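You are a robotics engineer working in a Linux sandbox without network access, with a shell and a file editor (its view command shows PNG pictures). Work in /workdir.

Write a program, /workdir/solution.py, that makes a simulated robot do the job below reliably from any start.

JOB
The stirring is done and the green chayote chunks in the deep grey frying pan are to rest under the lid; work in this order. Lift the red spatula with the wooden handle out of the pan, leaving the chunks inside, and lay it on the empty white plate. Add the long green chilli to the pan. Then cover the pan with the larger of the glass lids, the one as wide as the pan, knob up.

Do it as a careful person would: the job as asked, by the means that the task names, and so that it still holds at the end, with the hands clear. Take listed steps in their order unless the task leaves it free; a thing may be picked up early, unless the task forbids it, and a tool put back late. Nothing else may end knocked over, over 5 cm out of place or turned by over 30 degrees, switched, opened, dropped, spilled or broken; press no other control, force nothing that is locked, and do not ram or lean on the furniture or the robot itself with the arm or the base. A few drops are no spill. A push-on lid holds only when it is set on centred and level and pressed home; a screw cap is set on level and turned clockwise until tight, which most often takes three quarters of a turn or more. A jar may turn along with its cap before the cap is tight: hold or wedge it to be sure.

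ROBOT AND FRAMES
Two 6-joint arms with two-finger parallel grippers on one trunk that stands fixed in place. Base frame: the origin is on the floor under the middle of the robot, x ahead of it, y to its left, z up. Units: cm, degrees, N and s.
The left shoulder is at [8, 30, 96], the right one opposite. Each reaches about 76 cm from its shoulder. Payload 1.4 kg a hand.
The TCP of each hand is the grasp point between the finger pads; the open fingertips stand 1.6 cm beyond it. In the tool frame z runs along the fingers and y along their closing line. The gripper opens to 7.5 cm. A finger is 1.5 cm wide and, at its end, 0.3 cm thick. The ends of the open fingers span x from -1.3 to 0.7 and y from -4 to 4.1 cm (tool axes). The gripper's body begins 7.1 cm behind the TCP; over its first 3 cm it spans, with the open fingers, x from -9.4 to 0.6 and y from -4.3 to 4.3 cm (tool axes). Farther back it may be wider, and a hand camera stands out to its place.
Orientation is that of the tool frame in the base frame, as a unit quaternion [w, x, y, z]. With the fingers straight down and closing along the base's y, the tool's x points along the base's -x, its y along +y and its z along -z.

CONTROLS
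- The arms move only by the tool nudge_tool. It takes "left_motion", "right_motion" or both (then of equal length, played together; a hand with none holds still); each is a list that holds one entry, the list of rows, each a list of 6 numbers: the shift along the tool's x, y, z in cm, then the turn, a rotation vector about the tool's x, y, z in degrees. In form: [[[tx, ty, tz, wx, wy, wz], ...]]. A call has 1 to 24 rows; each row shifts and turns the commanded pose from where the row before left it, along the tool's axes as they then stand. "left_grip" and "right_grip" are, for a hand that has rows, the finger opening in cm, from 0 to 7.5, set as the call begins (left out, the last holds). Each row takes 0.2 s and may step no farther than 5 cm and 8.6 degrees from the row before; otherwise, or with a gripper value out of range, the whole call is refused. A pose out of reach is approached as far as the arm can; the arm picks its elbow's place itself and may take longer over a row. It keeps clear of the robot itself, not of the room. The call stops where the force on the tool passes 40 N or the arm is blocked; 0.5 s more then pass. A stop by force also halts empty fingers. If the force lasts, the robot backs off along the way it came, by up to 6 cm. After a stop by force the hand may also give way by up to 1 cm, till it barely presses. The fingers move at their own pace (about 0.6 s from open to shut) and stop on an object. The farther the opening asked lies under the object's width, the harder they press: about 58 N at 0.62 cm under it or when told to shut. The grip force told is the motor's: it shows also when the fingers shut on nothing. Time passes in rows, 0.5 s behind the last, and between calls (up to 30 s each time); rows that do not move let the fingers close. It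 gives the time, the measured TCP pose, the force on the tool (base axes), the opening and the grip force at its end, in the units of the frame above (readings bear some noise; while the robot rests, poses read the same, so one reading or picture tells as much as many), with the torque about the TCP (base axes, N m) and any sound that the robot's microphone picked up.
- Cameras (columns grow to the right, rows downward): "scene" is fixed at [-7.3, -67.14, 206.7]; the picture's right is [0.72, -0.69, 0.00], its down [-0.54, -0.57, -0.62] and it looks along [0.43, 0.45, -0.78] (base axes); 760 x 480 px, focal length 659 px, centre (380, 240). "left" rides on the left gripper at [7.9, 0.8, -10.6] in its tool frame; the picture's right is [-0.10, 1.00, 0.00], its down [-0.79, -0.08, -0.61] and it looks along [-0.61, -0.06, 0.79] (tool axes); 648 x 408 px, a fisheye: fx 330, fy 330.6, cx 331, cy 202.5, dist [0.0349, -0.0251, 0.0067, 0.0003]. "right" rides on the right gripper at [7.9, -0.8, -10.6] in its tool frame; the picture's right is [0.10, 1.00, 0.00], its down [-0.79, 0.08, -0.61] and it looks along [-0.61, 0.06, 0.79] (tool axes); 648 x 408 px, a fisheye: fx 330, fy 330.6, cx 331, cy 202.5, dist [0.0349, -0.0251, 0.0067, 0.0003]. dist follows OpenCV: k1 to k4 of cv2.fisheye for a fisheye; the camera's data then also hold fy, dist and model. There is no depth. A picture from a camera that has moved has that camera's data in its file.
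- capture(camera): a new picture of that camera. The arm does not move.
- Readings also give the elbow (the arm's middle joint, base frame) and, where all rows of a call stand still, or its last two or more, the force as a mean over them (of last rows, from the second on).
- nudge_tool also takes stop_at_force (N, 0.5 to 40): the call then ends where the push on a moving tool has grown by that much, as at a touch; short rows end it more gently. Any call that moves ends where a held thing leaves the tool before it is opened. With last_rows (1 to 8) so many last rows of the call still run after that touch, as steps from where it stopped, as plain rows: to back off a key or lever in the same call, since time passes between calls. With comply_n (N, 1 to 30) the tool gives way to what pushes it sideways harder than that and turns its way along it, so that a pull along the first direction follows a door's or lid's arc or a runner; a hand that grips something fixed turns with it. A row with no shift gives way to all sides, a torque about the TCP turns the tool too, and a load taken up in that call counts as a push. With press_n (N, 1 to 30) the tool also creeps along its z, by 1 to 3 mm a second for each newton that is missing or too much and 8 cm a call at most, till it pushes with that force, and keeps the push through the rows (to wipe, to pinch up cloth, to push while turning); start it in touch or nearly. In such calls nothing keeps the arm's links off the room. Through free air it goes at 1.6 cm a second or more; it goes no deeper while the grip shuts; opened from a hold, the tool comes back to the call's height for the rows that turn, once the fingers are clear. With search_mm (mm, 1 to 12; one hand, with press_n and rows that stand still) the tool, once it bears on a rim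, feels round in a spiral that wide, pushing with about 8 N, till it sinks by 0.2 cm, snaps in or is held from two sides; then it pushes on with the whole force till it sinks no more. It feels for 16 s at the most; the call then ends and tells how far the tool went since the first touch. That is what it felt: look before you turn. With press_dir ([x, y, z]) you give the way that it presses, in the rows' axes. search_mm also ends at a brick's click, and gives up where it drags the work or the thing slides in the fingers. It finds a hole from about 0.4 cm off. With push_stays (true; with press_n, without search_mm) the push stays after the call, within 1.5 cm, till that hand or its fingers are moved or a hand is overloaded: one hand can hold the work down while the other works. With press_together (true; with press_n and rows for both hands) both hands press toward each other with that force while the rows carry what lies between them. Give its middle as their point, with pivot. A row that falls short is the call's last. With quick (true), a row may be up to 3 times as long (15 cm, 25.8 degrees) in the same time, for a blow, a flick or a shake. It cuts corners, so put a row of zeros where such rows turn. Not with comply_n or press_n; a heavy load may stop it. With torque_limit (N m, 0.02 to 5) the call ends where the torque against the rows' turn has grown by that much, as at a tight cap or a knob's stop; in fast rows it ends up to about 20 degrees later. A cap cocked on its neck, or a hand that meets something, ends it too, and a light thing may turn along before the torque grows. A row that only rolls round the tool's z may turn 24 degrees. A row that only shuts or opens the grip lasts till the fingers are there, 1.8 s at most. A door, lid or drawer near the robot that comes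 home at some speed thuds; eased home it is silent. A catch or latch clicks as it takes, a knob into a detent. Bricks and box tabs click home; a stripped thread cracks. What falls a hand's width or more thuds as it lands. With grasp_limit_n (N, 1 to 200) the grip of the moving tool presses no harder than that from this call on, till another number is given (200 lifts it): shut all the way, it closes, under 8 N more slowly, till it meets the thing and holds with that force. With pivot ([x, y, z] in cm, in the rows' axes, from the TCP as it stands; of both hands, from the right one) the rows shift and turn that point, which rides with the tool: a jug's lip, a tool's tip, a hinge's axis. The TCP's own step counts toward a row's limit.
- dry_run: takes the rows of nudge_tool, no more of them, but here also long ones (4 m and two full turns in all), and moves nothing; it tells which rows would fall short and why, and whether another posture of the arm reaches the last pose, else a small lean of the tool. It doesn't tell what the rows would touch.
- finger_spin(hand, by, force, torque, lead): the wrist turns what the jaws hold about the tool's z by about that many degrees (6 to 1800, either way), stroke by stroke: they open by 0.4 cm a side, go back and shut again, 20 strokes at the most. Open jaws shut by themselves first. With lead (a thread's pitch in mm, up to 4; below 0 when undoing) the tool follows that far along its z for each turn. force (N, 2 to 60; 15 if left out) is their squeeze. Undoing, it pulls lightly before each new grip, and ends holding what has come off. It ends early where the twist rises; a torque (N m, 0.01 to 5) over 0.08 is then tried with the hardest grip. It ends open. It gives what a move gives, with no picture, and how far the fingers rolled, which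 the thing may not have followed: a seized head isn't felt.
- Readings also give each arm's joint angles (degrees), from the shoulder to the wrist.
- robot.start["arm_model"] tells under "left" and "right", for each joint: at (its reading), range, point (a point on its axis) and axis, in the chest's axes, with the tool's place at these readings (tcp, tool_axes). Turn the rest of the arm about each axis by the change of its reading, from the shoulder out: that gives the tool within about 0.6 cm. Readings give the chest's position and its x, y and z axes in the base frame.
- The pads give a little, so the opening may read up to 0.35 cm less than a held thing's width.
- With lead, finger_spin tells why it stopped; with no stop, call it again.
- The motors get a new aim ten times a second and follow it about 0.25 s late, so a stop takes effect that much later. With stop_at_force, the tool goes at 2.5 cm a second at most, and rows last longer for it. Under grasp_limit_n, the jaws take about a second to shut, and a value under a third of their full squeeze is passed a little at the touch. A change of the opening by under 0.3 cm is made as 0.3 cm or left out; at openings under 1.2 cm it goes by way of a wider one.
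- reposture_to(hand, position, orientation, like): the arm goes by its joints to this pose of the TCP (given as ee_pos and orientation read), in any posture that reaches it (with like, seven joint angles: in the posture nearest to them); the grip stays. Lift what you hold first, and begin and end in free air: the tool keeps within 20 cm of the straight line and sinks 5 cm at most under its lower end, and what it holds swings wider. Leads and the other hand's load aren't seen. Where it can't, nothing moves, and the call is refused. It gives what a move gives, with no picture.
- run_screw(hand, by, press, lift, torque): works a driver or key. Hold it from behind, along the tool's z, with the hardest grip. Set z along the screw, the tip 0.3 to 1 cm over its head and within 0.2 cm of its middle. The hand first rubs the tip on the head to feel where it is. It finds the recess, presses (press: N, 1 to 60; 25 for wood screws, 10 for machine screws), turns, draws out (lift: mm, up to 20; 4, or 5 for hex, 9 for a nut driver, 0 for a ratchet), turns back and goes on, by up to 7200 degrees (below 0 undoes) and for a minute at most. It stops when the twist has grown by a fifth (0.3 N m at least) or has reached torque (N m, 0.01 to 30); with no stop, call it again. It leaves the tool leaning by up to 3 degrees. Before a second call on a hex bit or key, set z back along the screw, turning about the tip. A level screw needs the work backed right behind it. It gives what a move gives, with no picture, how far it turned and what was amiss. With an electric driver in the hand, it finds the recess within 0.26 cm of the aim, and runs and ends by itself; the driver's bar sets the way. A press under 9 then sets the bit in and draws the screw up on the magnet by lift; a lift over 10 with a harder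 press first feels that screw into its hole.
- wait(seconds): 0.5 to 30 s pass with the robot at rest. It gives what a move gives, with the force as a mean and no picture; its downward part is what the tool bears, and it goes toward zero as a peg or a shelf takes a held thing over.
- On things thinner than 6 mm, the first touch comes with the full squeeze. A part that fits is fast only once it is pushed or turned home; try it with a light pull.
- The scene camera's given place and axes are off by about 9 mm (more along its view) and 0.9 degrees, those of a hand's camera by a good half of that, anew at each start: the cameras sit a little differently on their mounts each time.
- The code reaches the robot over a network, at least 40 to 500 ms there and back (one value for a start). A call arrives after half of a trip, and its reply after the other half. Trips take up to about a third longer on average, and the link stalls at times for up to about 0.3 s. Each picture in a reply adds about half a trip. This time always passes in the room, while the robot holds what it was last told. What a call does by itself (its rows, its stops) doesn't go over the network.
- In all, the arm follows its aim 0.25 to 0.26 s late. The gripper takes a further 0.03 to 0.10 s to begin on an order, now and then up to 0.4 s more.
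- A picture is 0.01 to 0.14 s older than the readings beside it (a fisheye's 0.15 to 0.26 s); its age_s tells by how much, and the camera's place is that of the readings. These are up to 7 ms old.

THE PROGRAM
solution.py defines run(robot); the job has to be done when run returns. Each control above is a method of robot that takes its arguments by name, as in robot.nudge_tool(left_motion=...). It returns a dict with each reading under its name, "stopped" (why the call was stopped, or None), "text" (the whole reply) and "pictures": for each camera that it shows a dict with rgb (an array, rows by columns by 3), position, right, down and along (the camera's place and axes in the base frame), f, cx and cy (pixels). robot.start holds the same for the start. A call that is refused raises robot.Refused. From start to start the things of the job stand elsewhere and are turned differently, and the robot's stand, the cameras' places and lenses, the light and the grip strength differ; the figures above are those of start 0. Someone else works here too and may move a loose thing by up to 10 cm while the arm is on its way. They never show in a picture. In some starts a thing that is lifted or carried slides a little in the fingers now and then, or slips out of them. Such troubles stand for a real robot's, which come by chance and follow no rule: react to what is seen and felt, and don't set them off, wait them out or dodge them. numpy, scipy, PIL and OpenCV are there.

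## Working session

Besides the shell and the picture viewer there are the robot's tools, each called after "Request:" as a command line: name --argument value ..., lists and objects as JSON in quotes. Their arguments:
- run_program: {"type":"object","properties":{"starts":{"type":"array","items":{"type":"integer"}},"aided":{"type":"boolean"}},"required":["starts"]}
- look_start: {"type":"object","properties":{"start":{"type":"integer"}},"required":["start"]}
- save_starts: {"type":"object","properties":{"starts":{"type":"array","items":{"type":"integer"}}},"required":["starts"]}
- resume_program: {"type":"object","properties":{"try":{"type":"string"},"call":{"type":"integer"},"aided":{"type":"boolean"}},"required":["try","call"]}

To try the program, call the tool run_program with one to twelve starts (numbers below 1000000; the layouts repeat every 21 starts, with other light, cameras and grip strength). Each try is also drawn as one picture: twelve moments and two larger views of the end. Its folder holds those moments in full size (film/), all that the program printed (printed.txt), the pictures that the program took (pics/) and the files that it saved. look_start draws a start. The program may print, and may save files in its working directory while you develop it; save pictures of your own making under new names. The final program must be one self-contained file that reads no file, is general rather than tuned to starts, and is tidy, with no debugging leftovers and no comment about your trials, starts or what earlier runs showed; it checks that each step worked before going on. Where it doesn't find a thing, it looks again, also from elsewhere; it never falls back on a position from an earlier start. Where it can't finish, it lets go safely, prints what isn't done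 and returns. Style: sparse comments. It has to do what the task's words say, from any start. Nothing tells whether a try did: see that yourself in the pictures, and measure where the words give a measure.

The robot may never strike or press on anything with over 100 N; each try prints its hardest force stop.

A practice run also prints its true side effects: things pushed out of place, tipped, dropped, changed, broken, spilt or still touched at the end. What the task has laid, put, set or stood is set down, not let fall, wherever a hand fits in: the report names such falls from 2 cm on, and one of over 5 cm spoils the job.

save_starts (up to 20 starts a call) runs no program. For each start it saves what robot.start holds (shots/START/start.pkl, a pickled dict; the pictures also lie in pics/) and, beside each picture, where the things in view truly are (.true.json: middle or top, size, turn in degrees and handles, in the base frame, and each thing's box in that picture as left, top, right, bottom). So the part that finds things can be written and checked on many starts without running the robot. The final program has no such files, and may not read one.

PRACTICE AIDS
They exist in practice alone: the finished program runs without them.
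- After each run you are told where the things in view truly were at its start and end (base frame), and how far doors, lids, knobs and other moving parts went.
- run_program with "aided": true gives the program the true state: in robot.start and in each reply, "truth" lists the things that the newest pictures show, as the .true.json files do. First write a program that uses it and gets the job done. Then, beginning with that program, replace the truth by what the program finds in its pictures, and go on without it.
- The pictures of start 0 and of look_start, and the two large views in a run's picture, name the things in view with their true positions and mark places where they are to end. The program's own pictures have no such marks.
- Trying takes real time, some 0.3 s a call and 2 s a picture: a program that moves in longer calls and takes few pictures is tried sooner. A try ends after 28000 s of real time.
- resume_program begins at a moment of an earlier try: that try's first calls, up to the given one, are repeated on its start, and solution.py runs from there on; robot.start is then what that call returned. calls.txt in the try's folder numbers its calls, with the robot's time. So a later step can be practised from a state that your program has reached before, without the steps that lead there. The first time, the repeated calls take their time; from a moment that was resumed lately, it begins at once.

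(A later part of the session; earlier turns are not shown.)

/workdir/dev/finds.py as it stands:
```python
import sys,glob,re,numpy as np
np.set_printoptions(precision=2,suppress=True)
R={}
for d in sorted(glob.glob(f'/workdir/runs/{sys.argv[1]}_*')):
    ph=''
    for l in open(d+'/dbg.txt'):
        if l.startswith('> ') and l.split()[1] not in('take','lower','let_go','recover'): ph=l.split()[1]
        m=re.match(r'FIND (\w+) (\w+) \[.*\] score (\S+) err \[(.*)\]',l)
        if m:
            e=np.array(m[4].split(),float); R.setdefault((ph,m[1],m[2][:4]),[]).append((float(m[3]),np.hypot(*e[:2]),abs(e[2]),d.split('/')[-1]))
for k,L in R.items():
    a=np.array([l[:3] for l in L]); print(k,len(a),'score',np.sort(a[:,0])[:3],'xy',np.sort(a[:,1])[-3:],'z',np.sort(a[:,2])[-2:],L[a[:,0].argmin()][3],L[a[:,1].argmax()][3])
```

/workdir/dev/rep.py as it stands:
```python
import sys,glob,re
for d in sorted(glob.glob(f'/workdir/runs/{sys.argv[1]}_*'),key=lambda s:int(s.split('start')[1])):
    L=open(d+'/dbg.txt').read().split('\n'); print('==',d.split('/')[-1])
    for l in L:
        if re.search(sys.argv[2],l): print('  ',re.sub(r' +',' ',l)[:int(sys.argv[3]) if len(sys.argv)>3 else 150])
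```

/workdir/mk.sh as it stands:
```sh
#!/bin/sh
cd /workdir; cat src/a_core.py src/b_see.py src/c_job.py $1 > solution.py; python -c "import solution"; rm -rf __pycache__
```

```bash
cd /workdir; python dev/rep.py 031 'leant|blocked|out of reach' | grep -v ==; python dev/finds.py 031; ./mk.sh; awk 'length>120{print FILENAME": "FNR": "length}' solution.py; grep -n -i -E "truth|dbg|pickle|open\(|trial" solution.py; wc -l solution.py
```

```text
('survey', 'pan', 'llll') 10 score [0.43 0.44 0.45] xy [0.29 0.35 0.46] z [0.25 0.37] 031_start1116 031_start1039
('survey', 'plate', 'llll') 10 score [0.14 0.15 0.15] xy [0.73 0.79 0.89] z [0.25 0.37] 031_start1097 031_start1111
('survey', 'lid', 'llll') 10 score [0.34 0.36 0.37] xy [0.5  0.56 0.73] z [0.25 0.37] 031_start1111 031_start1097
('survey', 'chilli', 'llll') 10 score [0.36 0.45 0.45] xy [0.39 0.42 0.56] z [1.22 1.53] 031_start1097 031_start1116
('survey', 'spatula', 'llll') 10 score [0.71 0.75 0.76] xy [0.29 0.3  0.32] z [0.38 0.44] 031_start1097 031_start1039
('move_spatula', 'plate', 'rrr') 11 score [0.19 0.2  0.22] xy [0.64 0.67 0.71] z [0.25 0.37] 031_start1109 031_start1111
('move_spatula', 'spatula', 'rrr') 12 score [0.78 0.78 0.83] xy [0.36 0.45 0.57] z [0.32 0.51] 031_start1111 031_start1097
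('move_spatula', 'plate', 'r') 10 score [0.04 0.05 0.05] xy [ 0.77  0.77 10.06] z [0.25 0.37] 031_start441358 031_start1109
('spatula_on_plate', 'spatula', 'rrr') 10 score [0.81 0.84 0.85] xy [0.52 0.54 0.81] z [0.54 0.65] 031_start1006 031_start1111
('spatula_on_plate', 'plate', 'rrr') 10 score [0.09 0.11 0.13] xy [0.5  0.51 0.66] z [0.25 0.37] 031_start1109 031_start1111
('move_chilli', 'chilli', 'rrr') 10 score [0.82 0.83 0.83] xy [0.35 0.41 0.46] z [0.29 0.41] 031_start441358 031_start1116
('chilli_in_pan', 'chilli', 'rrr') 10 score [0.76 0.8  0.81] xy [0.43 0.44 0.74] z [0.41 0.41] 031_start1006 031_start1097
('move_lid', 'lid', 'lll') 15 score [0.54 0.55 0.55] xy [0.55 0.57 0.66] z [0.19 0.25] 031_start1147 031_start1109
('lid_on_pan', 'lid', 'lll') 10 score [0.43 0.45 0.47] xy [0.54 0.6  0.62] z [0.31 0.43] 031_start1147 031_start1147
1123 solution.py
```

Request:
run_program --starts '[50421,92422,134423,176424,218425,260426,302427,344428,386429,428430,470431]'

```text
start 50421: the program ran to its end; ended at 348 s after 184 calls; force stops 0; side effects: none; picture: runs/032_start50421/film.png
truly, at the start (base frame, cm): red silicone spatula middle [52.9, 10.3, 97.0], turned -90.0 degrees; side plate middle [52.6, -35.6, 91.0], turned 30.0 degrees; chilli middle [50.0, -12.0, 91.1], turned 0.0 degrees; deep frying pan middle [60.7, 12.4, 95.1], turned 35.0 degrees; glass pan lid middle [54.0, 40.0, 93.7], turned -90.0 degrees; chayote chunk middle [48.0, 16.4, 92.1], turned 172.0 degrees; chayote chunk middle [46.9, 14.1, 92.3], turned 171.0 degrees; chayote chunk middle [45.5, 11.8, 91.9], turned 171.0 degrees; chayote chunk middle [42.7, 9.2, 92.0], turned 171.0 degrees; chayote chunk middle [44.1, 9.9, 92.1], turned 172.0 degrees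; chayote chunk middle [52.1, 17.9, 92.0], turned 171.0 degrees; chayote chunk middle [50.2, 15.1, 92.4], turned 171.0 degrees; chayote chunk middle [50.0, 12.2, 91.5], turned 171.0 degrees; chayote chunk middle [46.8, 9.7, 91.8], turned 171.0 degrees; chayote chunk middle [42.3, 6.4, 92.0], turned 174.0 degrees; chayote chunk middle [48.8, 11.1, 92.2], turned 171.0 degrees
truly, at the end (base frame, cm): red silicone spatula middle [55.7, -36.4, 92.6], turned 172.0 degrees; side plate middle [52.6, -35.6, 91.0], turned 30.0 degrees; chilli middle [48.3, 2.4, 94.1], turned 100.0 degrees; deep frying pan middle [60.8, 12.3, 95.1], turned 35.0 degrees; glass pan lid middle [53.0, 7.0, 101.2], turned -128.0 degrees; chayote chunk middle [48.1, 16.4, 92.0], turned 172.0 degrees; chayote chunk middle [47.0, 14.1, 92.2], turned 171.0 degrees; chayote chunk middle [45.6, 11.8, 91.9], turned 171.0 degrees; chayote chunk middle [42.7, 9.2, 91.9], turned 171.0 degrees; chayote chunk middle [44.1, 9.9, 92.1], turned 172.0 degrees; chayote chunk middle [52.2, 17.8, 91.9], turned 171.0 degrees; chayote chunk middle [50.2, 15.1, 92.3], turned 171.0 degrees; chayote chunk middle [42.3, 6.4, 92.0], turned 174.0 degrees; chayote chunk middle [46.9, 9.6, 91.8], turned 171.0 degrees; chayote chunk middle [48.8, 11.1, 92.2], turned 171.0 degrees; chayote chunk middle [50.0, 12.1, 91.5], turned 171.0 degrees
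truly, parts that move: middle burner knob turns from 0 (shut) to 170 (open) degrees: 0 at the start, 0 to 0 on the way, 0 at the end; left burner knob turns from 0 (shut) to 170 (open) degrees: 0 at the start, 0 to 0 on the way, 0 at the end; right burner knob turns from 0 (shut) to 170 (open) degrees: 0 at the start, 0 to 0 on the way, 0 at the end; kitchen scale tare button slides from 0 (shut) to 2 (open) mm: -0 at the start, -0 to -0 on the way, -0 at the end
The spatula is on the plate, the chilli is in the pan and the lid is on.

start 92422: the program ran to its end; ended at 339 s after 183 calls; force stops 0; side effects: none; picture: runs/032_start92422/film.png
truly, at the start (base frame, cm): red silicone spatula middle [47.9, 5.3, 97.0], turned -90.0 degrees; side plate middle [46.8, -42.3, 91.0], turned -72.0 degrees; chilli middle [45.0, -17.0, 91.1], turned 0.0 degrees; deep frying pan middle [55.7, 7.4, 95.1], turned 35.0 degrees; glass pan lid middle [49.0, 35.0, 93.7], turned -90.0 degrees; chayote chunk middle [43.0, 11.4, 92.1], turned 172.0 degrees; chayote chunk middle [41.9, 9.1, 92.3], turned 171.0 degrees; chayote chunk middle [47.1, 12.9, 92.0], turned 171.0 degrees; chayote chunk middle [40.5, 6.8, 91.9], turned 171.0 degrees; chayote chunk middle [45.2, 10.1, 92.4], turned 171.0 degrees; chayote chunk middle [39.1, 4.9, 92.1], turned 172.0 degrees; chayote chunk middle [37.7, 4.2, 92.0], turned 171.0 degrees; chayote chunk middle [45.0, 7.2, 91.5], turned 171.0 degrees; chayote chunk middle [43.8, 6.1, 92.2], turned 171.0 degrees; chayote chunk middle [41.8, 4.7, 91.8], turned 171.0 degrees; chayote chunk middle [49.3, 11.9, 91.9], turned 172.0 degrees
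truly, at the end (base frame, cm): red silicone spatula middle [48.9, -44.8, 92.6], turned 130.0 degrees; side plate middle [46.8, -42.3, 91.0], turned -72.0 degrees; chilli middle [43.6, -1.3, 94.0], turned 32.0 degrees; deep frying pan middle [55.8, 7.3, 95.1], turned 35.0 degrees; glass pan lid middle [48.0, 1.9, 101.2], turned -131.0 degrees; chayote chunk middle [43.0, 11.4, 92.0], turned 172.0 degrees; chayote chunk middle [41.9, 9.1, 92.2], turned 171.0 degrees; chayote chunk middle [47.2, 12.8, 91.9], turned 171.0 degrees; chayote chunk middle [45.2, 10.1, 92.3], turned 171.0 degrees; chayote chunk middle [40.6, 6.8, 91.9], turned 171.0 degrees; chayote chunk middle [39.1, 4.9, 92.1], turned 172.0 degrees; chayote chunk middle [37.7, 4.2, 91.9], turned 171.0 degrees; chayote chunk middle [41.9, -6.6, 92.1], turned 172.0 degrees; chayote chunk middle [49.4, 11.9, 91.9], turned 172.0 degrees; chayote chunk middle [45.0, 7.1, 91.5], turned 171.0 degrees; chayote chunk middle [43.8, 6.1, 92.2], turned 171.0 degrees
truly, parts that move: middle burner knob turns from 0 (shut) to 170 (open) degrees: 0 at the start, 0 to 0 on the way, 0 at the end; left burner knob turns from 0 (shut) to 170 (open) degrees: 0 at the start, 0 to 0 on the way, 0 at the end; right burner knob turns from 0 (shut) to 170 (open) degrees: 0 at the start, 0 to 0 on the way, 0 at the end; kitchen scale tare button slides from 0 (shut) to 2 (open) mm: -0 at the start, -0 to -0 on the way, -0 at the end
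The spatula is on the plate, the chilli is in the pan and the lid is on.

start 134423: the program ran to its end; ended at 338 s after 185 calls; force stops 0; side effects: none; picture: runs/032_start134423/film.png
truly, at the start (base frame, cm): red silicone spatula middle [52.9, 5.3, 97.0], turned -90.0 degrees; side plate middle [54.6, -40.9, 91.0], turned 4.0 degrees; chilli middle [50.0, -17.0, 91.1], turned 0.0 degrees; deep frying pan middle [60.7, 7.4, 95.1], turned 35.0 degrees; glass pan lid middle [54.0, 35.0, 93.7], turned -90.0 degrees; chayote chunk middle [48.0, 11.4, 92.1], turned 172.0 degrees; chayote chunk middle [46.9, 9.1, 92.3], turned 171.0 degrees; chayote chunk middle [45.5, 6.8, 91.9], turned 171.0 degrees; chayote chunk middle [52.1, 12.9, 92.0], turned 171.0 degrees; chayote chunk middle [50.2, 10.1, 92.4], turned 171.0 degrees; chayote chunk middle [44.1, 4.9, 92.1], turned 172.0 degrees; chayote chunk middle [46.9, -6.6, 92.1], turned 172.0 degrees; chayote chunk middle [48.8, 6.1, 92.2], turned 171.0 degrees; chayote chunk middle [46.8, 4.7, 91.8], turned 171.0 degrees; chayote chunk middle [54.3, 11.9, 91.9], turned 172.0 degrees; chayote chunk middle [42.3, 1.4, 92.0], turned 174.0 degrees
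truly, at the end (base frame, cm): red silicone spatula middle [57.5, -41.8, 92.6], turned 163.0 degrees; side plate middle [54.6, -40.9, 91.0], turned 4.0 degrees; chilli middle [48.8, -1.4, 94.1], turned 32.0 degrees; deep frying pan middle [60.8, 7.3, 95.1], turned 35.0 degrees; glass pan lid middle [52.9, 1.9, 101.6], turned -126.0 degrees; chayote chunk middle [48.1, 11.3, 92.0], turned 172.0 degrees; chayote chunk middle [46.9, -6.6, 92.1], turned 172.0 degrees; chayote chunk middle [47.0, 9.0, 92.2], turned 171.0 degrees; chayote chunk middle [45.6, 6.7, 91.9], turned 171.0 degrees; chayote chunk middle [52.2, 12.7, 91.9], turned 171.0 degrees; chayote chunk middle [42.7, 4.2, 91.9], turned 171.0 degrees; chayote chunk middle [43.2, -2.8, 92.4], turned 173.0 degrees; chayote chunk middle [45.6, -3.9, 91.7], turned 171.0 degrees; chayote chunk middle [44.1, 4.9, 92.1], turned 172.0 degrees; chayote chunk middle [50.2, 10.0, 92.3], turned 171.0 degrees; chayote chunk middle [51.6, -7.8, 92.2], turned 170.0 degrees
truly, parts that move: middle burner knob turns from 0 (shut) to 170 (open) degrees: 0 at the start, 0 to 0 on the way, 0 at the end; left burner knob turns from 0 (shut) to 170 (open) degrees: 0 at the start, 0 to 0 on the way, 0 at the end; right burner knob turns from 0 (shut) to 170 (open) degrees: 0 at the start, 0 to 0 on the way, 0 at the end; kitchen scale tare button slides from 0 (shut) to 2 (open) mm: -0 at the start, -0 to -0 on the way, -0 at the end
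The spatula is on the plate, the chilli is in the pan and the lid is on.

start 176424: the program ran to its end; ended at 378 s after 211 calls; force stops 0; side effects: none; picture: runs/032_start176424/film.png
truly, at the start (base frame, cm): red silicone spatula middle [57.9, 0.3, 97.0], turned -90.0 degrees; side plate middle [57.1, -40.2, 91.0], turned 37.0 degrees; chilli middle [55.0, -22.0, 91.1], turned 0.0 degrees; deep frying pan middle [65.7, 2.4, 95.1], turned 35.0 degrees; glass pan lid middle [59.0, 30.0, 93.7], turned -90.0 degrees; chayote chunk middle [51.9, -11.6, 92.1], turned 172.0 degrees; chayote chunk middle [48.2, -7.8, 92.4], turned 173.0 degrees; chayote chunk middle [54.0, -8.9, 91.7], turned 173.0 degrees; chayote chunk middle [53.3, -7.0, 91.7], turned 171.0 degrees; chayote chunk middle [50.8, -4.8, 91.7], turned 172.0 degrees; chayote chunk middle [53.0, 6.4, 92.1], turned 172.0 degrees; chayote chunk middle [47.3, -3.6, 92.0], turned 174.0 degrees; chayote chunk middle [57.1, 7.9, 92.0], turned 171.0 degrees; chayote chunk middle [51.9, 4.1, 92.3], turned 171.0 degrees; chayote chunk middle [55.5, -5.4, 91.9], turned 171.0 degrees; chayote chunk middle [55.2, 5.1, 92.4], turned 171.0 degrees
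truly, at the end (base frame, cm): red silicone spatula middle [60.1, -40.6, 92.6], turned 172.0 degrees; side plate middle [57.1, -40.2, 91.0], turned 37.0 degrees; chilli middle [54.0, -4.4, 94.4], turned 4.0 degrees; deep frying pan middle [65.6, 2.4, 95.1], turned 34.0 degrees; glass pan lid middle [59.0, -3.8, 101.7], turned -122.0 degrees; chayote chunk middle [51.6, -11.2, 92.0], turned 172.0 degrees; chayote chunk middle [48.1, -7.7, 92.3], turned 174.0 degrees; chayote chunk middle [50.3, -8.6, 91.7], turned 169.0 degrees; chayote chunk middle [55.8, -12.5, 92.1], turned 161.0 degrees; chayote chunk middle [47.1, -3.4, 91.9], turned 176.0 degrees
truly, parts that move: middle burner knob turns from 0 (shut) to 170 (open) degrees: 0 at the start, 0 to 0 on the way, 0 at the end; left burner knob turns from 0 (shut) to 170 (open) degrees: 0 at the start, 0 to 0 on the way, 0 at the end; kitchen scale tare button slides from 0 (shut) to 2 (open) mm: -0 at the start, -0 to -0 on the way, -0 at the end
Trying again: stopped in row 9 (left hand): the held thing left the tool; the commanded pose is now the measured one
The spatula is on the plate, the chilli is in the pan and the lid is on.

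start 218425: the program ran to its end; ended at 355 s after 186 calls; force stops 0; side effects: none; picture: runs/032_start218425/film.png
truly, at the start (base frame, cm): red silicone spatula middle [52.9, 5.3, 97.0], turned -90.0 degrees; side plate middle [54.7, -35.7, 91.0], turned -68.0 degrees; chilli middle [50.0, -17.0, 91.1], turned 0.0 degrees; deep frying pan middle [60.7, 7.4, 95.1], turned 35.0 degrees; glass pan lid middle [54.0, 35.0, 93.7], turned -90.0 degrees; chayote chunk middle [48.0, 11.4, 92.1], turned 172.0 degrees; chayote chunk middle [46.9, 9.1, 92.3], turned 171.0 degrees; chayote chunk middle [52.1, 12.9, 92.0], turned 171.0 degrees; chayote chunk middle [45.5, 6.8, 91.9], turned 171.0 degrees; chayote chunk middle [50.2, 10.1, 92.4], turned 171.0 degrees; chayote chunk middle [44.1, 4.9, 92.1], turned 172.0 degrees; chayote chunk middle [46.9, -6.6, 92.1], turned 172.0 degrees; chayote chunk middle [48.8, 6.1, 92.2], turned 171.0 degrees; chayote chunk middle [54.3, 11.9, 91.9], turned 172.0 degrees; chayote chunk middle [46.8, 4.7, 91.8], turned 171.0 degrees; chayote chunk middle [43.2, -2.8, 92.4], turned 173.0 degrees
truly, at the end (base frame, cm): red silicone spatula middle [57.4, -36.5, 92.6], turned 161.0 degrees; side plate middle [54.7, -35.7, 91.0], turned -68.0 degrees; chilli middle [48.9, 1.4, 92.6], turned 52.0 degrees; deep frying pan middle [60.8, 7.3, 95.1], turned 35.0 degrees; glass pan lid middle [53.4, 1.5, 101.7], turned -127.0 degrees; chayote chunk middle [48.1, 11.4, 92.0], turned 172.0 degrees; chayote chunk middle [47.0, 9.1, 92.2], turned 171.0 degrees; chayote chunk middle [46.9, -6.6, 92.1], turned 172.0 degrees; chayote chunk middle [45.6, 6.8, 91.9], turned 171.0 degrees; chayote chunk middle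 [52.2, 12.8, 91.9], turned 171.0 degrees; chayote chunk middle [42.7, 4.2, 91.9], turned 170.0 degrees; chayote chunk middle [44.1, 4.9, 92.1], turned 172.0 degrees; chayote chunk middle [50.2, 10.1, 92.3], turned 171.0 degrees; chayote chunk middle [43.2, -2.8, 92.4], turned 173.0 degrees; chayote chunk middle [45.5, -3.9, 91.7], turned 171.0 degrees; chayote chunk middle [51.6, -7.8, 92.2], turned 168.0 degrees
truly, parts that move: middle burner knob turns from 0 (shut) to 170 (open) degrees: 0 at the start, 0 to 0 on the way, 0 at the end; left burner knob turns from 0 (shut) to 170 (open) degrees: 0 at the start, 0 to 0 on the way, 0 at the end; kitchen scale tare button slides from 0 (shut) to 2 (open) mm: -0 at the start, -0 to -0 on the way, -0 at the end
The spatula is on the plate, the chilli is in the pan and the lid is on.

start 260426: the program ran to its end; ended at 409 s after 196 calls; force stops 0; side effects: none; picture: runs/032_start260426/film.png
truly, at the start (base frame, cm): red silicone spatula middle [57.9, 5.3, 97.0], turned -90.0 degrees; side plate middle [59.0, -36.7, 91.0], turned 0.0 degrees; chilli middle [55.0, -17.0, 91.1], turned 0.0 degrees; deep frying pan middle [65.7, 7.4, 95.1], turned 35.0 degrees; glass pan lid middle [59.0, 35.0, 93.7], turned -90.0 degrees; chayote chunk middle [53.0, 11.4, 92.1], turned 172.0 degrees; chayote chunk middle [57.1, 12.9, 92.0], turned 171.0 degrees; chayote chunk middle [51.9, 9.1, 92.3], turned 171.0 degrees; chayote chunk middle [55.2, 10.1, 92.4], turned 171.0 degrees; chayote chunk middle [50.5, 6.8, 91.9], turned 171.0 degrees; chayote chunk middle [49.1, 4.9, 92.1], turned 172.0 degrees; chayote chunk middle [59.3, 11.9, 91.9], turned 172.0 degrees; chayote chunk middle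 [47.7, 4.2, 92.0], turned 171.0 degrees; chayote chunk middle [51.9, -6.6, 92.1], turned 172.0 degrees; chayote chunk middle [53.8, 6.1, 92.2], turned 171.0 degrees; chayote chunk middle [51.8, 4.7, 91.8], turned 171.0 degrees
truly, at the end (base frame, cm): red silicone spatula middle [61.9, -36.6, 92.6], turned -177.0 degrees; side plate middle [59.0, -36.7, 91.0], turned 0.0 degrees; chilli middle [54.3, -1.4, 94.3], turned 73.0 degrees; deep frying pan middle [65.8, 7.3, 95.1], turned 35.0 degrees; glass pan lid middle [57.7, 1.6, 101.6], turned -123.0 degrees; chayote chunk middle [53.1, 11.4, 92.0], turned 172.0 degrees; chayote chunk middle [52.0, 9.1, 92.2], turned 171.0 degrees; chayote chunk middle [50.6, 6.8, 91.9], turned 171.0 degrees; chayote chunk middle [47.7, 4.2, 91.9], turned 170.0 degrees; chayote chunk middle [49.2, 4.9, 92.1], turned 172.0 degrees; chayote chunk middle [57.2, 12.8, 91.9], turned 171.0 degrees; chayote chunk middle [55.3, 10.1, 92.3], turned 171.0 degrees; chayote chunk middle [47.3, 1.5, 92.0], turned 174.0 degrees; chayote chunk middle [51.9, -6.6, 92.1], turned 172.0 degrees
truly, parts that move: middle burner knob turns from 0 (shut) to 170 (open) degrees: 0 at the start, 0 to 0 on the way, 0 at the end; left burner knob turns from 0 (shut) to 170 (open) degrees: 0 at the start, 0 to 0 on the way, 0 at the end; kitchen scale tare button slides from 0 (shut) to 2 (open) mm: -0 at the start, -0 to -0 on the way, -0 at the end
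The spatula is on the plate, the chilli is in the pan and the lid is on.

start 302427: the program ran to its end; ended at 331 s after 183 calls; force stops 0; side effects: none; picture: runs/032_start302427/film.png
truly, at the start (base frame, cm): red silicone spatula middle [52.9, 0.3, 97.0], turned -90.0 degrees; side plate middle [59.2, -43.8, 91.0], turned 170.0 degrees; chilli middle [50.0, -22.0, 91.1], turned 0.0 degrees; deep frying pan middle [60.7, 2.4, 95.1], turned 35.0 degrees; glass pan lid middle [54.0, 30.0, 93.7], turned -90.0 degrees; chayote chunk middle [46.9, -11.6, 92.1], turned 172.0 degrees; chayote chunk middle [43.2, -7.8, 92.4], turned 173.0 degrees; chayote chunk middle [49.0, -8.9, 91.7], turned 173.0 degrees; chayote chunk middle [48.3, -7.0, 91.7], turned 171.0 degrees; chayote chunk middle [42.3, -3.6, 92.0], turned 174.0 degrees; chayote chunk middle [45.8, -4.8, 91.7], turned 172.0 degrees; chayote chunk middle [48.0, 6.4, 92.1], turned 172.0 degrees; chayote chunk middle [52.1, 7.9, 92.0], turned 171.0 degrees; chayote chunk middle [46.9, 4.1, 92.3], turned 171.0 degrees; chayote chunk middle [45.7, -2.2, 92.1], turned 174.0 degrees; chayote chunk middle [50.5, -5.4, 91.9], turned 171.0 degrees
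truly, at the end (base frame, cm): red silicone spatula middle [61.7, -45.7, 92.6], turned 151.0 degrees; side plate middle [59.2, -43.8, 91.0], turned 170.0 degrees; chilli middle [51.5, -2.4, 93.5], turned 19.0 degrees; deep frying pan middle [60.8, 2.3, 95.1], turned 35.0 degrees; glass pan lid middle [53.0, -3.2, 101.6], turned -125.0 degrees; chayote chunk middle [46.9, -11.6, 92.1], turned 172.0 degrees; chayote chunk middle [43.2, -7.8, 92.4], turned 173.0 degrees; chayote chunk middle [45.6, -8.9, 91.7], turned 171.0 degrees; chayote chunk middle [51.6, -12.8, 92.2], turned 170.0 degrees; chayote chunk middle [49.0, -8.9, 91.7], turned 172.0 degrees; chayote chunk middle [42.3, -3.6, 92.0], turned 174.0 degrees; chayote chunk middle [54.4, -13.1, 91.9], turned 166.0 degrees; chayote chunk middle [45.8, -4.8, 91.7], turned 172.0 degrees; chayote chunk middle [48.3, -7.0, 91.7], turned 171.0 degrees; chayote chunk middle [51.7, -9.8, 91.8], turned 173.0 degrees; chayote chunk middle [48.1, 6.4, 92.0], turned 172.0 degrees
truly, parts that move: middle burner knob turns from 0 (shut) to 170 (open) degrees: 0 at the start, 0 to 0 on the way, 0 at the end; left burner knob turns from 0 (shut) to 170 (open) degrees: 0 at the start, 0 to 0 on the way, 0 at the end; right burner knob turns from 0 (shut) to 170 (open) degrees: 0 at the start, 0 to 0 on the way, 0 at the end; kitchen scale tare button slides from 0 (shut) to 2 (open) mm: -0 at the start, -0 to -0 on the way, -0 at the end
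The spatula is on the plate, the chilli is in the pan and the lid is on.

start 344428: the program ran to its end; ended at 360 s after 196 calls; force stops 0; side effects: none; picture: runs/032_start344428/film.png
truly, at the start (base frame, cm): red silicone spatula middle [57.9, 5.3, 97.0], turned -90.0 degrees; side plate middle [58.7, -41.3, 91.0], turned -79.0 degrees; chilli middle [55.0, -17.0, 91.1], turned 0.0 degrees; deep frying pan middle [65.7, 7.4, 95.1], turned 35.0 degrees; glass pan lid middle [59.0, 35.0, 93.7], turned -90.0 degrees; chayote chunk middle [53.0, 11.4, 92.1], turned 172.0 degrees; chayote chunk middle [57.1, 12.9, 92.0], turned 171.0 degrees; chayote chunk middle [51.9, 9.1, 92.3], turned 171.0 degrees; chayote chunk middle [55.2, 10.1, 92.4], turned 171.0 degrees; chayote chunk middle [50.5, 6.8, 91.9], turned 171.0 degrees; chayote chunk middle [51.9, -6.6, 92.1], turned 172.0 degrees; chayote chunk middle [49.1, 4.9, 92.1], turned 172.0 degrees; chayote chunk middle [47.7, 4.2, 92.0], turned 171.0 degrees; chayote chunk middle [59.3, 11.9, 91.9], turned 172.0 degrees; chayote chunk middle [53.8, 6.1, 92.2], turned 171.0 degrees; chayote chunk middle [50.5, -3.9, 91.7], turned 171.0 degrees
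truly, at the end (base frame, cm): red silicone spatula middle [61.4, -39.7, 92.6], turned -167.0 degrees; side plate middle [58.7, -41.3, 91.0], turned -79.0 degrees; chilli middle [53.7, 1.6, 93.5], turned 8.0 degrees; deep frying pan middle [65.8, 7.3, 95.1], turned 35.0 degrees; glass pan lid middle [58.0, 1.9, 101.2], turned -126.0 degrees; chayote chunk middle [53.1, 11.4, 92.0], turned 172.0 degrees; chayote chunk middle [52.0, 9.1, 92.2], turned 171.0 degrees; chayote chunk middle [50.6, 6.8, 91.9], turned 171.0 degrees; chayote chunk middle [47.7, 4.2, 91.9], turned 170.0 degrees; chayote chunk middle [49.1, 4.9, 92.1], turned 172.0 degrees; chayote chunk middle [57.2, 12.8, 91.9], turned 171.0 degrees; chayote chunk middle [55.2, 10.1, 92.3], turned 171.0 degrees; chayote chunk middle [51.9, -6.6, 92.1], turned 172.0 degrees
truly, parts that move: middle burner knob turns from 0 (shut) to 170 (open) degrees: 0 at the start, 0 to 0 on the way, 0 at the end; left burner knob turns from 0 (shut) to 170 (open) degrees: 0 at the start, 0 to 0 on the way, 0 at the end; right burner knob turns from 0 (shut) to 170 (open) degrees: 0 at the start, 0 to 0 on the way, 0 at the end; kitchen scale tare button slides from 0 (shut) to 2 (open) mm: -0 at the start, -0 to -0 on the way, -0 at the end
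The spatula is on the plate, the chilli is in the pan and the lid is on.

start 386429: the program ran to its end; ended at 378 s after 184 calls; force stops 0; side effects: none; picture: runs/032_start386429/film.png
truly, at the start (base frame, cm): red silicone spatula middle [52.9, 10.3, 97.0], turned -90.0 degrees; side plate middle [50.3, -33.3, 91.0], turned -159.0 degrees; chilli middle [50.0, -12.0, 91.1], turned 0.0 degrees; deep frying pan middle [60.7, 12.4, 95.1], turned 35.0 degrees; glass pan lid middle [54.0, 40.0, 93.7], turned -90.0 degrees; chayote chunk middle [48.0, 16.4, 92.1], turned 172.0 degrees; chayote chunk middle [46.9, 14.1, 92.3], turned 171.0 degrees; chayote chunk middle [45.5, 11.8, 91.9], turned 171.0 degrees; chayote chunk middle [42.7, 9.2, 92.0], turned 171.0 degrees; chayote chunk middle [44.1, 9.9, 92.1], turned 172.0 degrees; chayote chunk middle [52.1, 17.9, 92.0], turned 171.0 degrees; chayote chunk middle [50.2, 15.1, 92.4], turned 171.0 degrees; chayote chunk middle [46.8, 9.7, 91.8], turned 171.0 degrees; chayote chunk middle [42.3, 6.4, 92.0], turned 174.0 degrees; chayote chunk middle [48.8, 11.1, 92.2], turned 171.0 degrees; chayote chunk middle [45.7, 7.8, 92.1], turned 174.0 degrees
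truly, at the end (base frame, cm): red silicone spatula middle [53.2, -33.4, 92.6], turned 174.0 degrees; side plate middle [50.3, -33.3, 91.0], turned -159.0 degrees; chilli middle [48.3, 3.9, 94.0], turned -8.0 degrees; deep frying pan middle [60.8, 12.3, 95.1], turned 35.0 degrees; glass pan lid middle [52.9, 6.9, 101.2], turned -128.0 degrees; chayote chunk middle [48.0, 16.4, 92.0], turned 172.0 degrees; chayote chunk middle [46.9, 14.1, 92.2], turned 171.0 degrees; chayote chunk middle [45.6, 11.8, 91.9], turned 171.0 degrees; chayote chunk middle [42.7, 9.2, 91.9], turned 171.0 degrees; chayote chunk middle [44.1, 9.9, 92.1], turned 172.0 degrees; chayote chunk middle [52.2, 17.8, 91.9], turned 171.0 degrees; chayote chunk middle [50.2, 15.1, 92.3], turned 171.0 degrees; chayote chunk middle [42.3, 6.4, 92.0], turned 174.0 degrees; chayote chunk middle [46.9, 9.6, 91.8], turned 171.0 degrees; chayote chunk middle [48.8, 11.1, 92.2], turned 171.0 degrees; chayote chunk middle [45.8, 7.8, 92.1], turned 174.0 degrees
truly, parts that move: middle burner knob turns from 0 (shut) to 170 (open) degrees: 0 at the start, 0 to 0 on the way, 0 at the end; left burner knob turns from 0 (shut) to 170 (open) degrees: 0 at the start, 0 to 0 on the way, 0 at the end; kitchen scale tare button slides from 0 (shut) to 2 (open) mm: -0 at the start, -0 to -0 on the way, -0 at the end
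The spatula is on the plate, the chilli is in the pan and the lid is on.

start 428430: the program ran to its end; ended at 387 s after 185 calls; force stops 0; side effects: none; picture: runs/032_start428430/film.png
truly, at the start (base frame, cm): red silicone spatula middle [47.9, 5.3, 97.0], turned -90.0 degrees; side plate middle [47.7, -34.8, 91.0], turned 159.0 degrees; chilli middle [45.0, -17.0, 91.1], turned 0.0 degrees; deep frying pan middle [55.7, 7.4, 95.1], turned 35.0 degrees; glass pan lid middle [49.0, 35.0, 93.7], turned -90.0 degrees; chayote chunk middle [43.0, 11.4, 92.1], turned 172.0 degrees; chayote chunk middle [41.9, 9.1, 92.3], turned 171.0 degrees; chayote chunk middle [47.1, 12.9, 92.0], turned 171.0 degrees; chayote chunk middle [40.5, 6.8, 91.9], turned 171.0 degrees; chayote chunk middle [45.2, 10.1, 92.4], turned 171.0 degrees; chayote chunk middle [39.1, 4.9, 92.1], turned 172.0 degrees; chayote chunk middle [43.8, 6.1, 92.2], turned 171.0 degrees; chayote chunk middle [49.3, 11.9, 91.9], turned 172.0 degrees; chayote chunk middle [41.8, 4.7, 91.8], turned 171.0 degrees; chayote chunk middle [37.3, 1.4, 92.0], turned 174.0 degrees; chayote chunk middle [40.7, 2.8, 92.1], turned 174.0 degrees
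truly, at the end (base frame, cm): red silicone spatula middle [50.2, -36.5, 92.6], turned 141.0 degrees; side plate middle [47.7, -34.8, 91.0], turned 159.0 degrees; chilli middle [43.3, -1.5, 94.0], turned 32.0 degrees; deep frying pan middle [55.8, 7.3, 95.1], turned 35.0 degrees; glass pan lid middle [47.9, 1.7, 101.6], turned -131.0 degrees; chayote chunk middle [43.0, 11.4, 92.0], turned 172.0 degrees; chayote chunk middle [47.2, 12.8, 91.9], turned 171.0 degrees; chayote chunk middle [42.0, 9.1, 92.2], turned 171.0 degrees; chayote chunk middle [45.2, 10.1, 92.3], turned 171.0 degrees; chayote chunk middle [40.6, 6.8, 91.9], turned 171.0 degrees; chayote chunk middle [39.1, 4.9, 92.1], turned 172.0 degrees; chayote chunk middle [37.7, 4.2, 91.9], turned 171.0 degrees; chayote chunk middle [49.4, 11.9, 91.9], turned 172.0 degrees; chayote chunk middle [41.9, -6.6, 92.1], turned 172.0 degrees; chayote chunk middle [43.8, 6.1, 92.2], turned 171.0 degrees; chayote chunk middle [51.5, 12.1, 91.9], turned 170.0 degrees
truly, parts that move: middle burner knob turns from 0 (shut) to 170 (open) degrees: 0 at the start, 0 to 0 on the way, 0 at the end; left burner knob turns from 0 (shut) to 170 (open) degrees: 0 at the start, 0 to 0 on the way, 0 at the end; kitchen scale tare button slides from 0 (shut) to 2 (open) mm: -0 at the start, -0 to -0 on the way, -0 at the end
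The spatula is on the plate, the chilli is in the pan and the lid is on.

start 470431: the program ran to its end; ended at 340 s after 186 calls; force stops 0; side effects: none; picture: runs/032_start470431/film.png
truly, at the start (base frame, cm): red silicone spatula middle [52.9, 5.3, 97.0], turned -90.0 degrees; side plate middle [57.3, -36.6, 91.0], turned -170.0 degrees; chilli middle [50.0, -17.0, 91.1], turned 0.0 degrees; deep frying pan middle [60.7, 7.4, 95.1], turned 35.0 degrees; glass pan lid middle [54.0, 35.0, 93.7], turned -90.0 degrees; chayote chunk middle [48.0, 11.4, 92.1], turned 172.0 degrees; chayote chunk middle [46.9, 9.1, 92.3], turned 171.0 degrees; chayote chunk middle [52.1, 12.9, 92.0], turned 171.0 degrees; chayote chunk middle [45.5, 6.8, 91.9], turned 171.0 degrees; chayote chunk middle [50.2, 10.1, 92.4], turned 171.0 degrees; chayote chunk middle [42.7, 4.2, 92.0], turned 171.0 degrees; chayote chunk middle [44.1, 4.9, 92.1], turned 172.0 degrees; chayote chunk middle [46.9, -6.6, 92.1], turned 172.0 degrees; chayote chunk middle [54.3, 11.9, 91.9], turned 172.0 degrees; chayote chunk middle [48.8, 6.1, 92.2], turned 171.0 degrees; chayote chunk middle [46.8, 4.7, 91.8], turned 171.0 degrees
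truly, at the end (base frame, cm): red silicone spatula middle [59.9, -38.1, 92.6], turned 152.0 degrees; side plate middle [57.3, -36.6, 91.0], turned -169.0 degrees; chilli middle [49.0, -1.4, 94.1], turned 30.0 degrees; deep frying pan middle [60.8, 7.2, 95.1], turned 35.0 degrees; glass pan lid middle [53.0, 1.8, 101.2], turned -127.0 degrees; chayote chunk middle [48.1, 11.1, 91.9], turned 170.0 degrees; chayote chunk middle [47.0, 8.9, 92.2], turned 172.0 degrees; chayote chunk middle [45.6, 6.6, 91.9], turned 172.0 degrees; chayote chunk middle [52.2, 12.4, 91.7], turned 173.0 degrees; chayote chunk middle [46.9, -6.7, 92.1], turned 172.0 degrees; chayote chunk middle [42.8, 4.0, 91.9], turned 171.0 degrees; chayote chunk middle [44.1, 4.8, 92.1], turned 176.0 degrees; chayote chunk middle [50.2, 9.7, 92.3], turned 168.0 degrees; chayote chunk middle [43.3, -2.9, 92.4], turned 173.0 degrees; chayote chunk middle [45.6, -4.0, 91.7], turned 171.0 degrees; chayote chunk middle [51.6, -7.9, 92.2], turned 168.0 degrees
truly, parts that move: middle burner knob turns from 0 (shut) to 170 (open) degrees: 0 at the start, 0 to 0 on the way, 0 at the end; left burner knob turns from 0 (shut) to 170 (open) degrees: 0 at the start, 0 to 0 on the way, 0 at the end; right burner knob turns from 0 (shut) to 170 (open) degrees: 0 at the start, 0 to 0 on the way, 0 at the end; kitchen scale tare button slides from 0 (shut) to 2 (open) mm: -0 at the start, -0 to -0 on the way, -0 at the end
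The spatula is on the plate, the chilli is in the pan and the lid is on.
```

```bash
cd /workdir && ls runs | tail -15 && cat runs/032_start176424/printed.txt && cat runs/032_start176424/calls.txt | tail -80
```

```text
031_start1116
031_start1145
031_start1147
031_start441358
032_start134423
032_start176424
032_start218425
032_start260426
032_start302427
032_start344428
032_start386429
032_start428430
032_start470431
032_start50421
032_start92422
Trying again: stopped in row 9 (left hand): the held thing left the tool; the commanded pose is now the measured one
The spatula is on the plate, the chilli is in the pan and the lid is on.
132 241.9 s nudge_tool
133 242.9 s wait
134 243.0 s capture
135 245.9 s nudge_tool
136 246.9 s wait
137 247.0 s capture
138 251.9 s nudge_tool
139 252.0 s capture
140 256.8 s nudge_tool
141 257.8 s wait
142 257.9 s capture
143 259.5 s nudge_tool
144 260.6 s wait
145 260.6 s capture
146 263.7 s nudge_tool
147 264.7 s wait
148 264.8 s capture
149 272.6 s nudge_tool
150 273.7 s wait
151 273.7 s capture
152 275.2 s nudge_tool
153 276.3 s wait
154 276.4 s capture
155 277.9 s nudge_tool
156 278.9 s nudge_tool
157 279.6 s nudge_tool
158 282.0 s nudge_tool
159 284.5 s nudge_tool
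160 285.9 s nudge_tool
161 288.5 s nudge_tool
162 289.3 s nudge_tool
163 291.0 s nudge_tool
164 291.8 s nudge_tool
165 294.6 s nudge_tool
166 299.1 s nudge_tool
167 300.2 s wait
168 300.2 s capture
169 301.9 s nudge_tool
170 303.0 s wait
171 303.0 s capture
172 305.7 s nudge_tool
173 306.8 s wait
174 306.8 s capture
175 316.9 s nudge_tool
176 318.1 s wait
177 318.1 s capture
178 319.6 s nudge_tool
179 320.7 s wait
180 320.8 s capture
181 322.3 s nudge_tool
182 323.1 s nudge_tool
183 323.8 s nudge_tool
184 326.2 s nudge_tool
185 328.6 s nudge_tool
186 330.0 s nudge_tool
187 332.5 s nudge_tool
188 333.5 s nudge_tool
189 334.3 s nudge_tool
190 338.5 s nudge_tool
191 339.4 s nudge_tool
192 339.4 s capture
193 341.5 s nudge_tool
194 342.7 s nudge_tool
195 344.2 s nudge_tool
196 345.8 s nudge_tool
197 347.8 s nudge_tool
198 350.0 s nudge_tool
199 352.6 s nudge_tool
200 354.0 s nudge_tool
201 358.5 s nudge_tool
202 359.6 s wait
203 359.7 s capture
204 361.4 s nudge_tool
205 362.5 s wait
206 362.6 s capture
207 365.3 s nudge_tool
208 366.3 s wait
209 366.4 s capture
210 378.1 s nudge_tool
211 378.1 s capture
```

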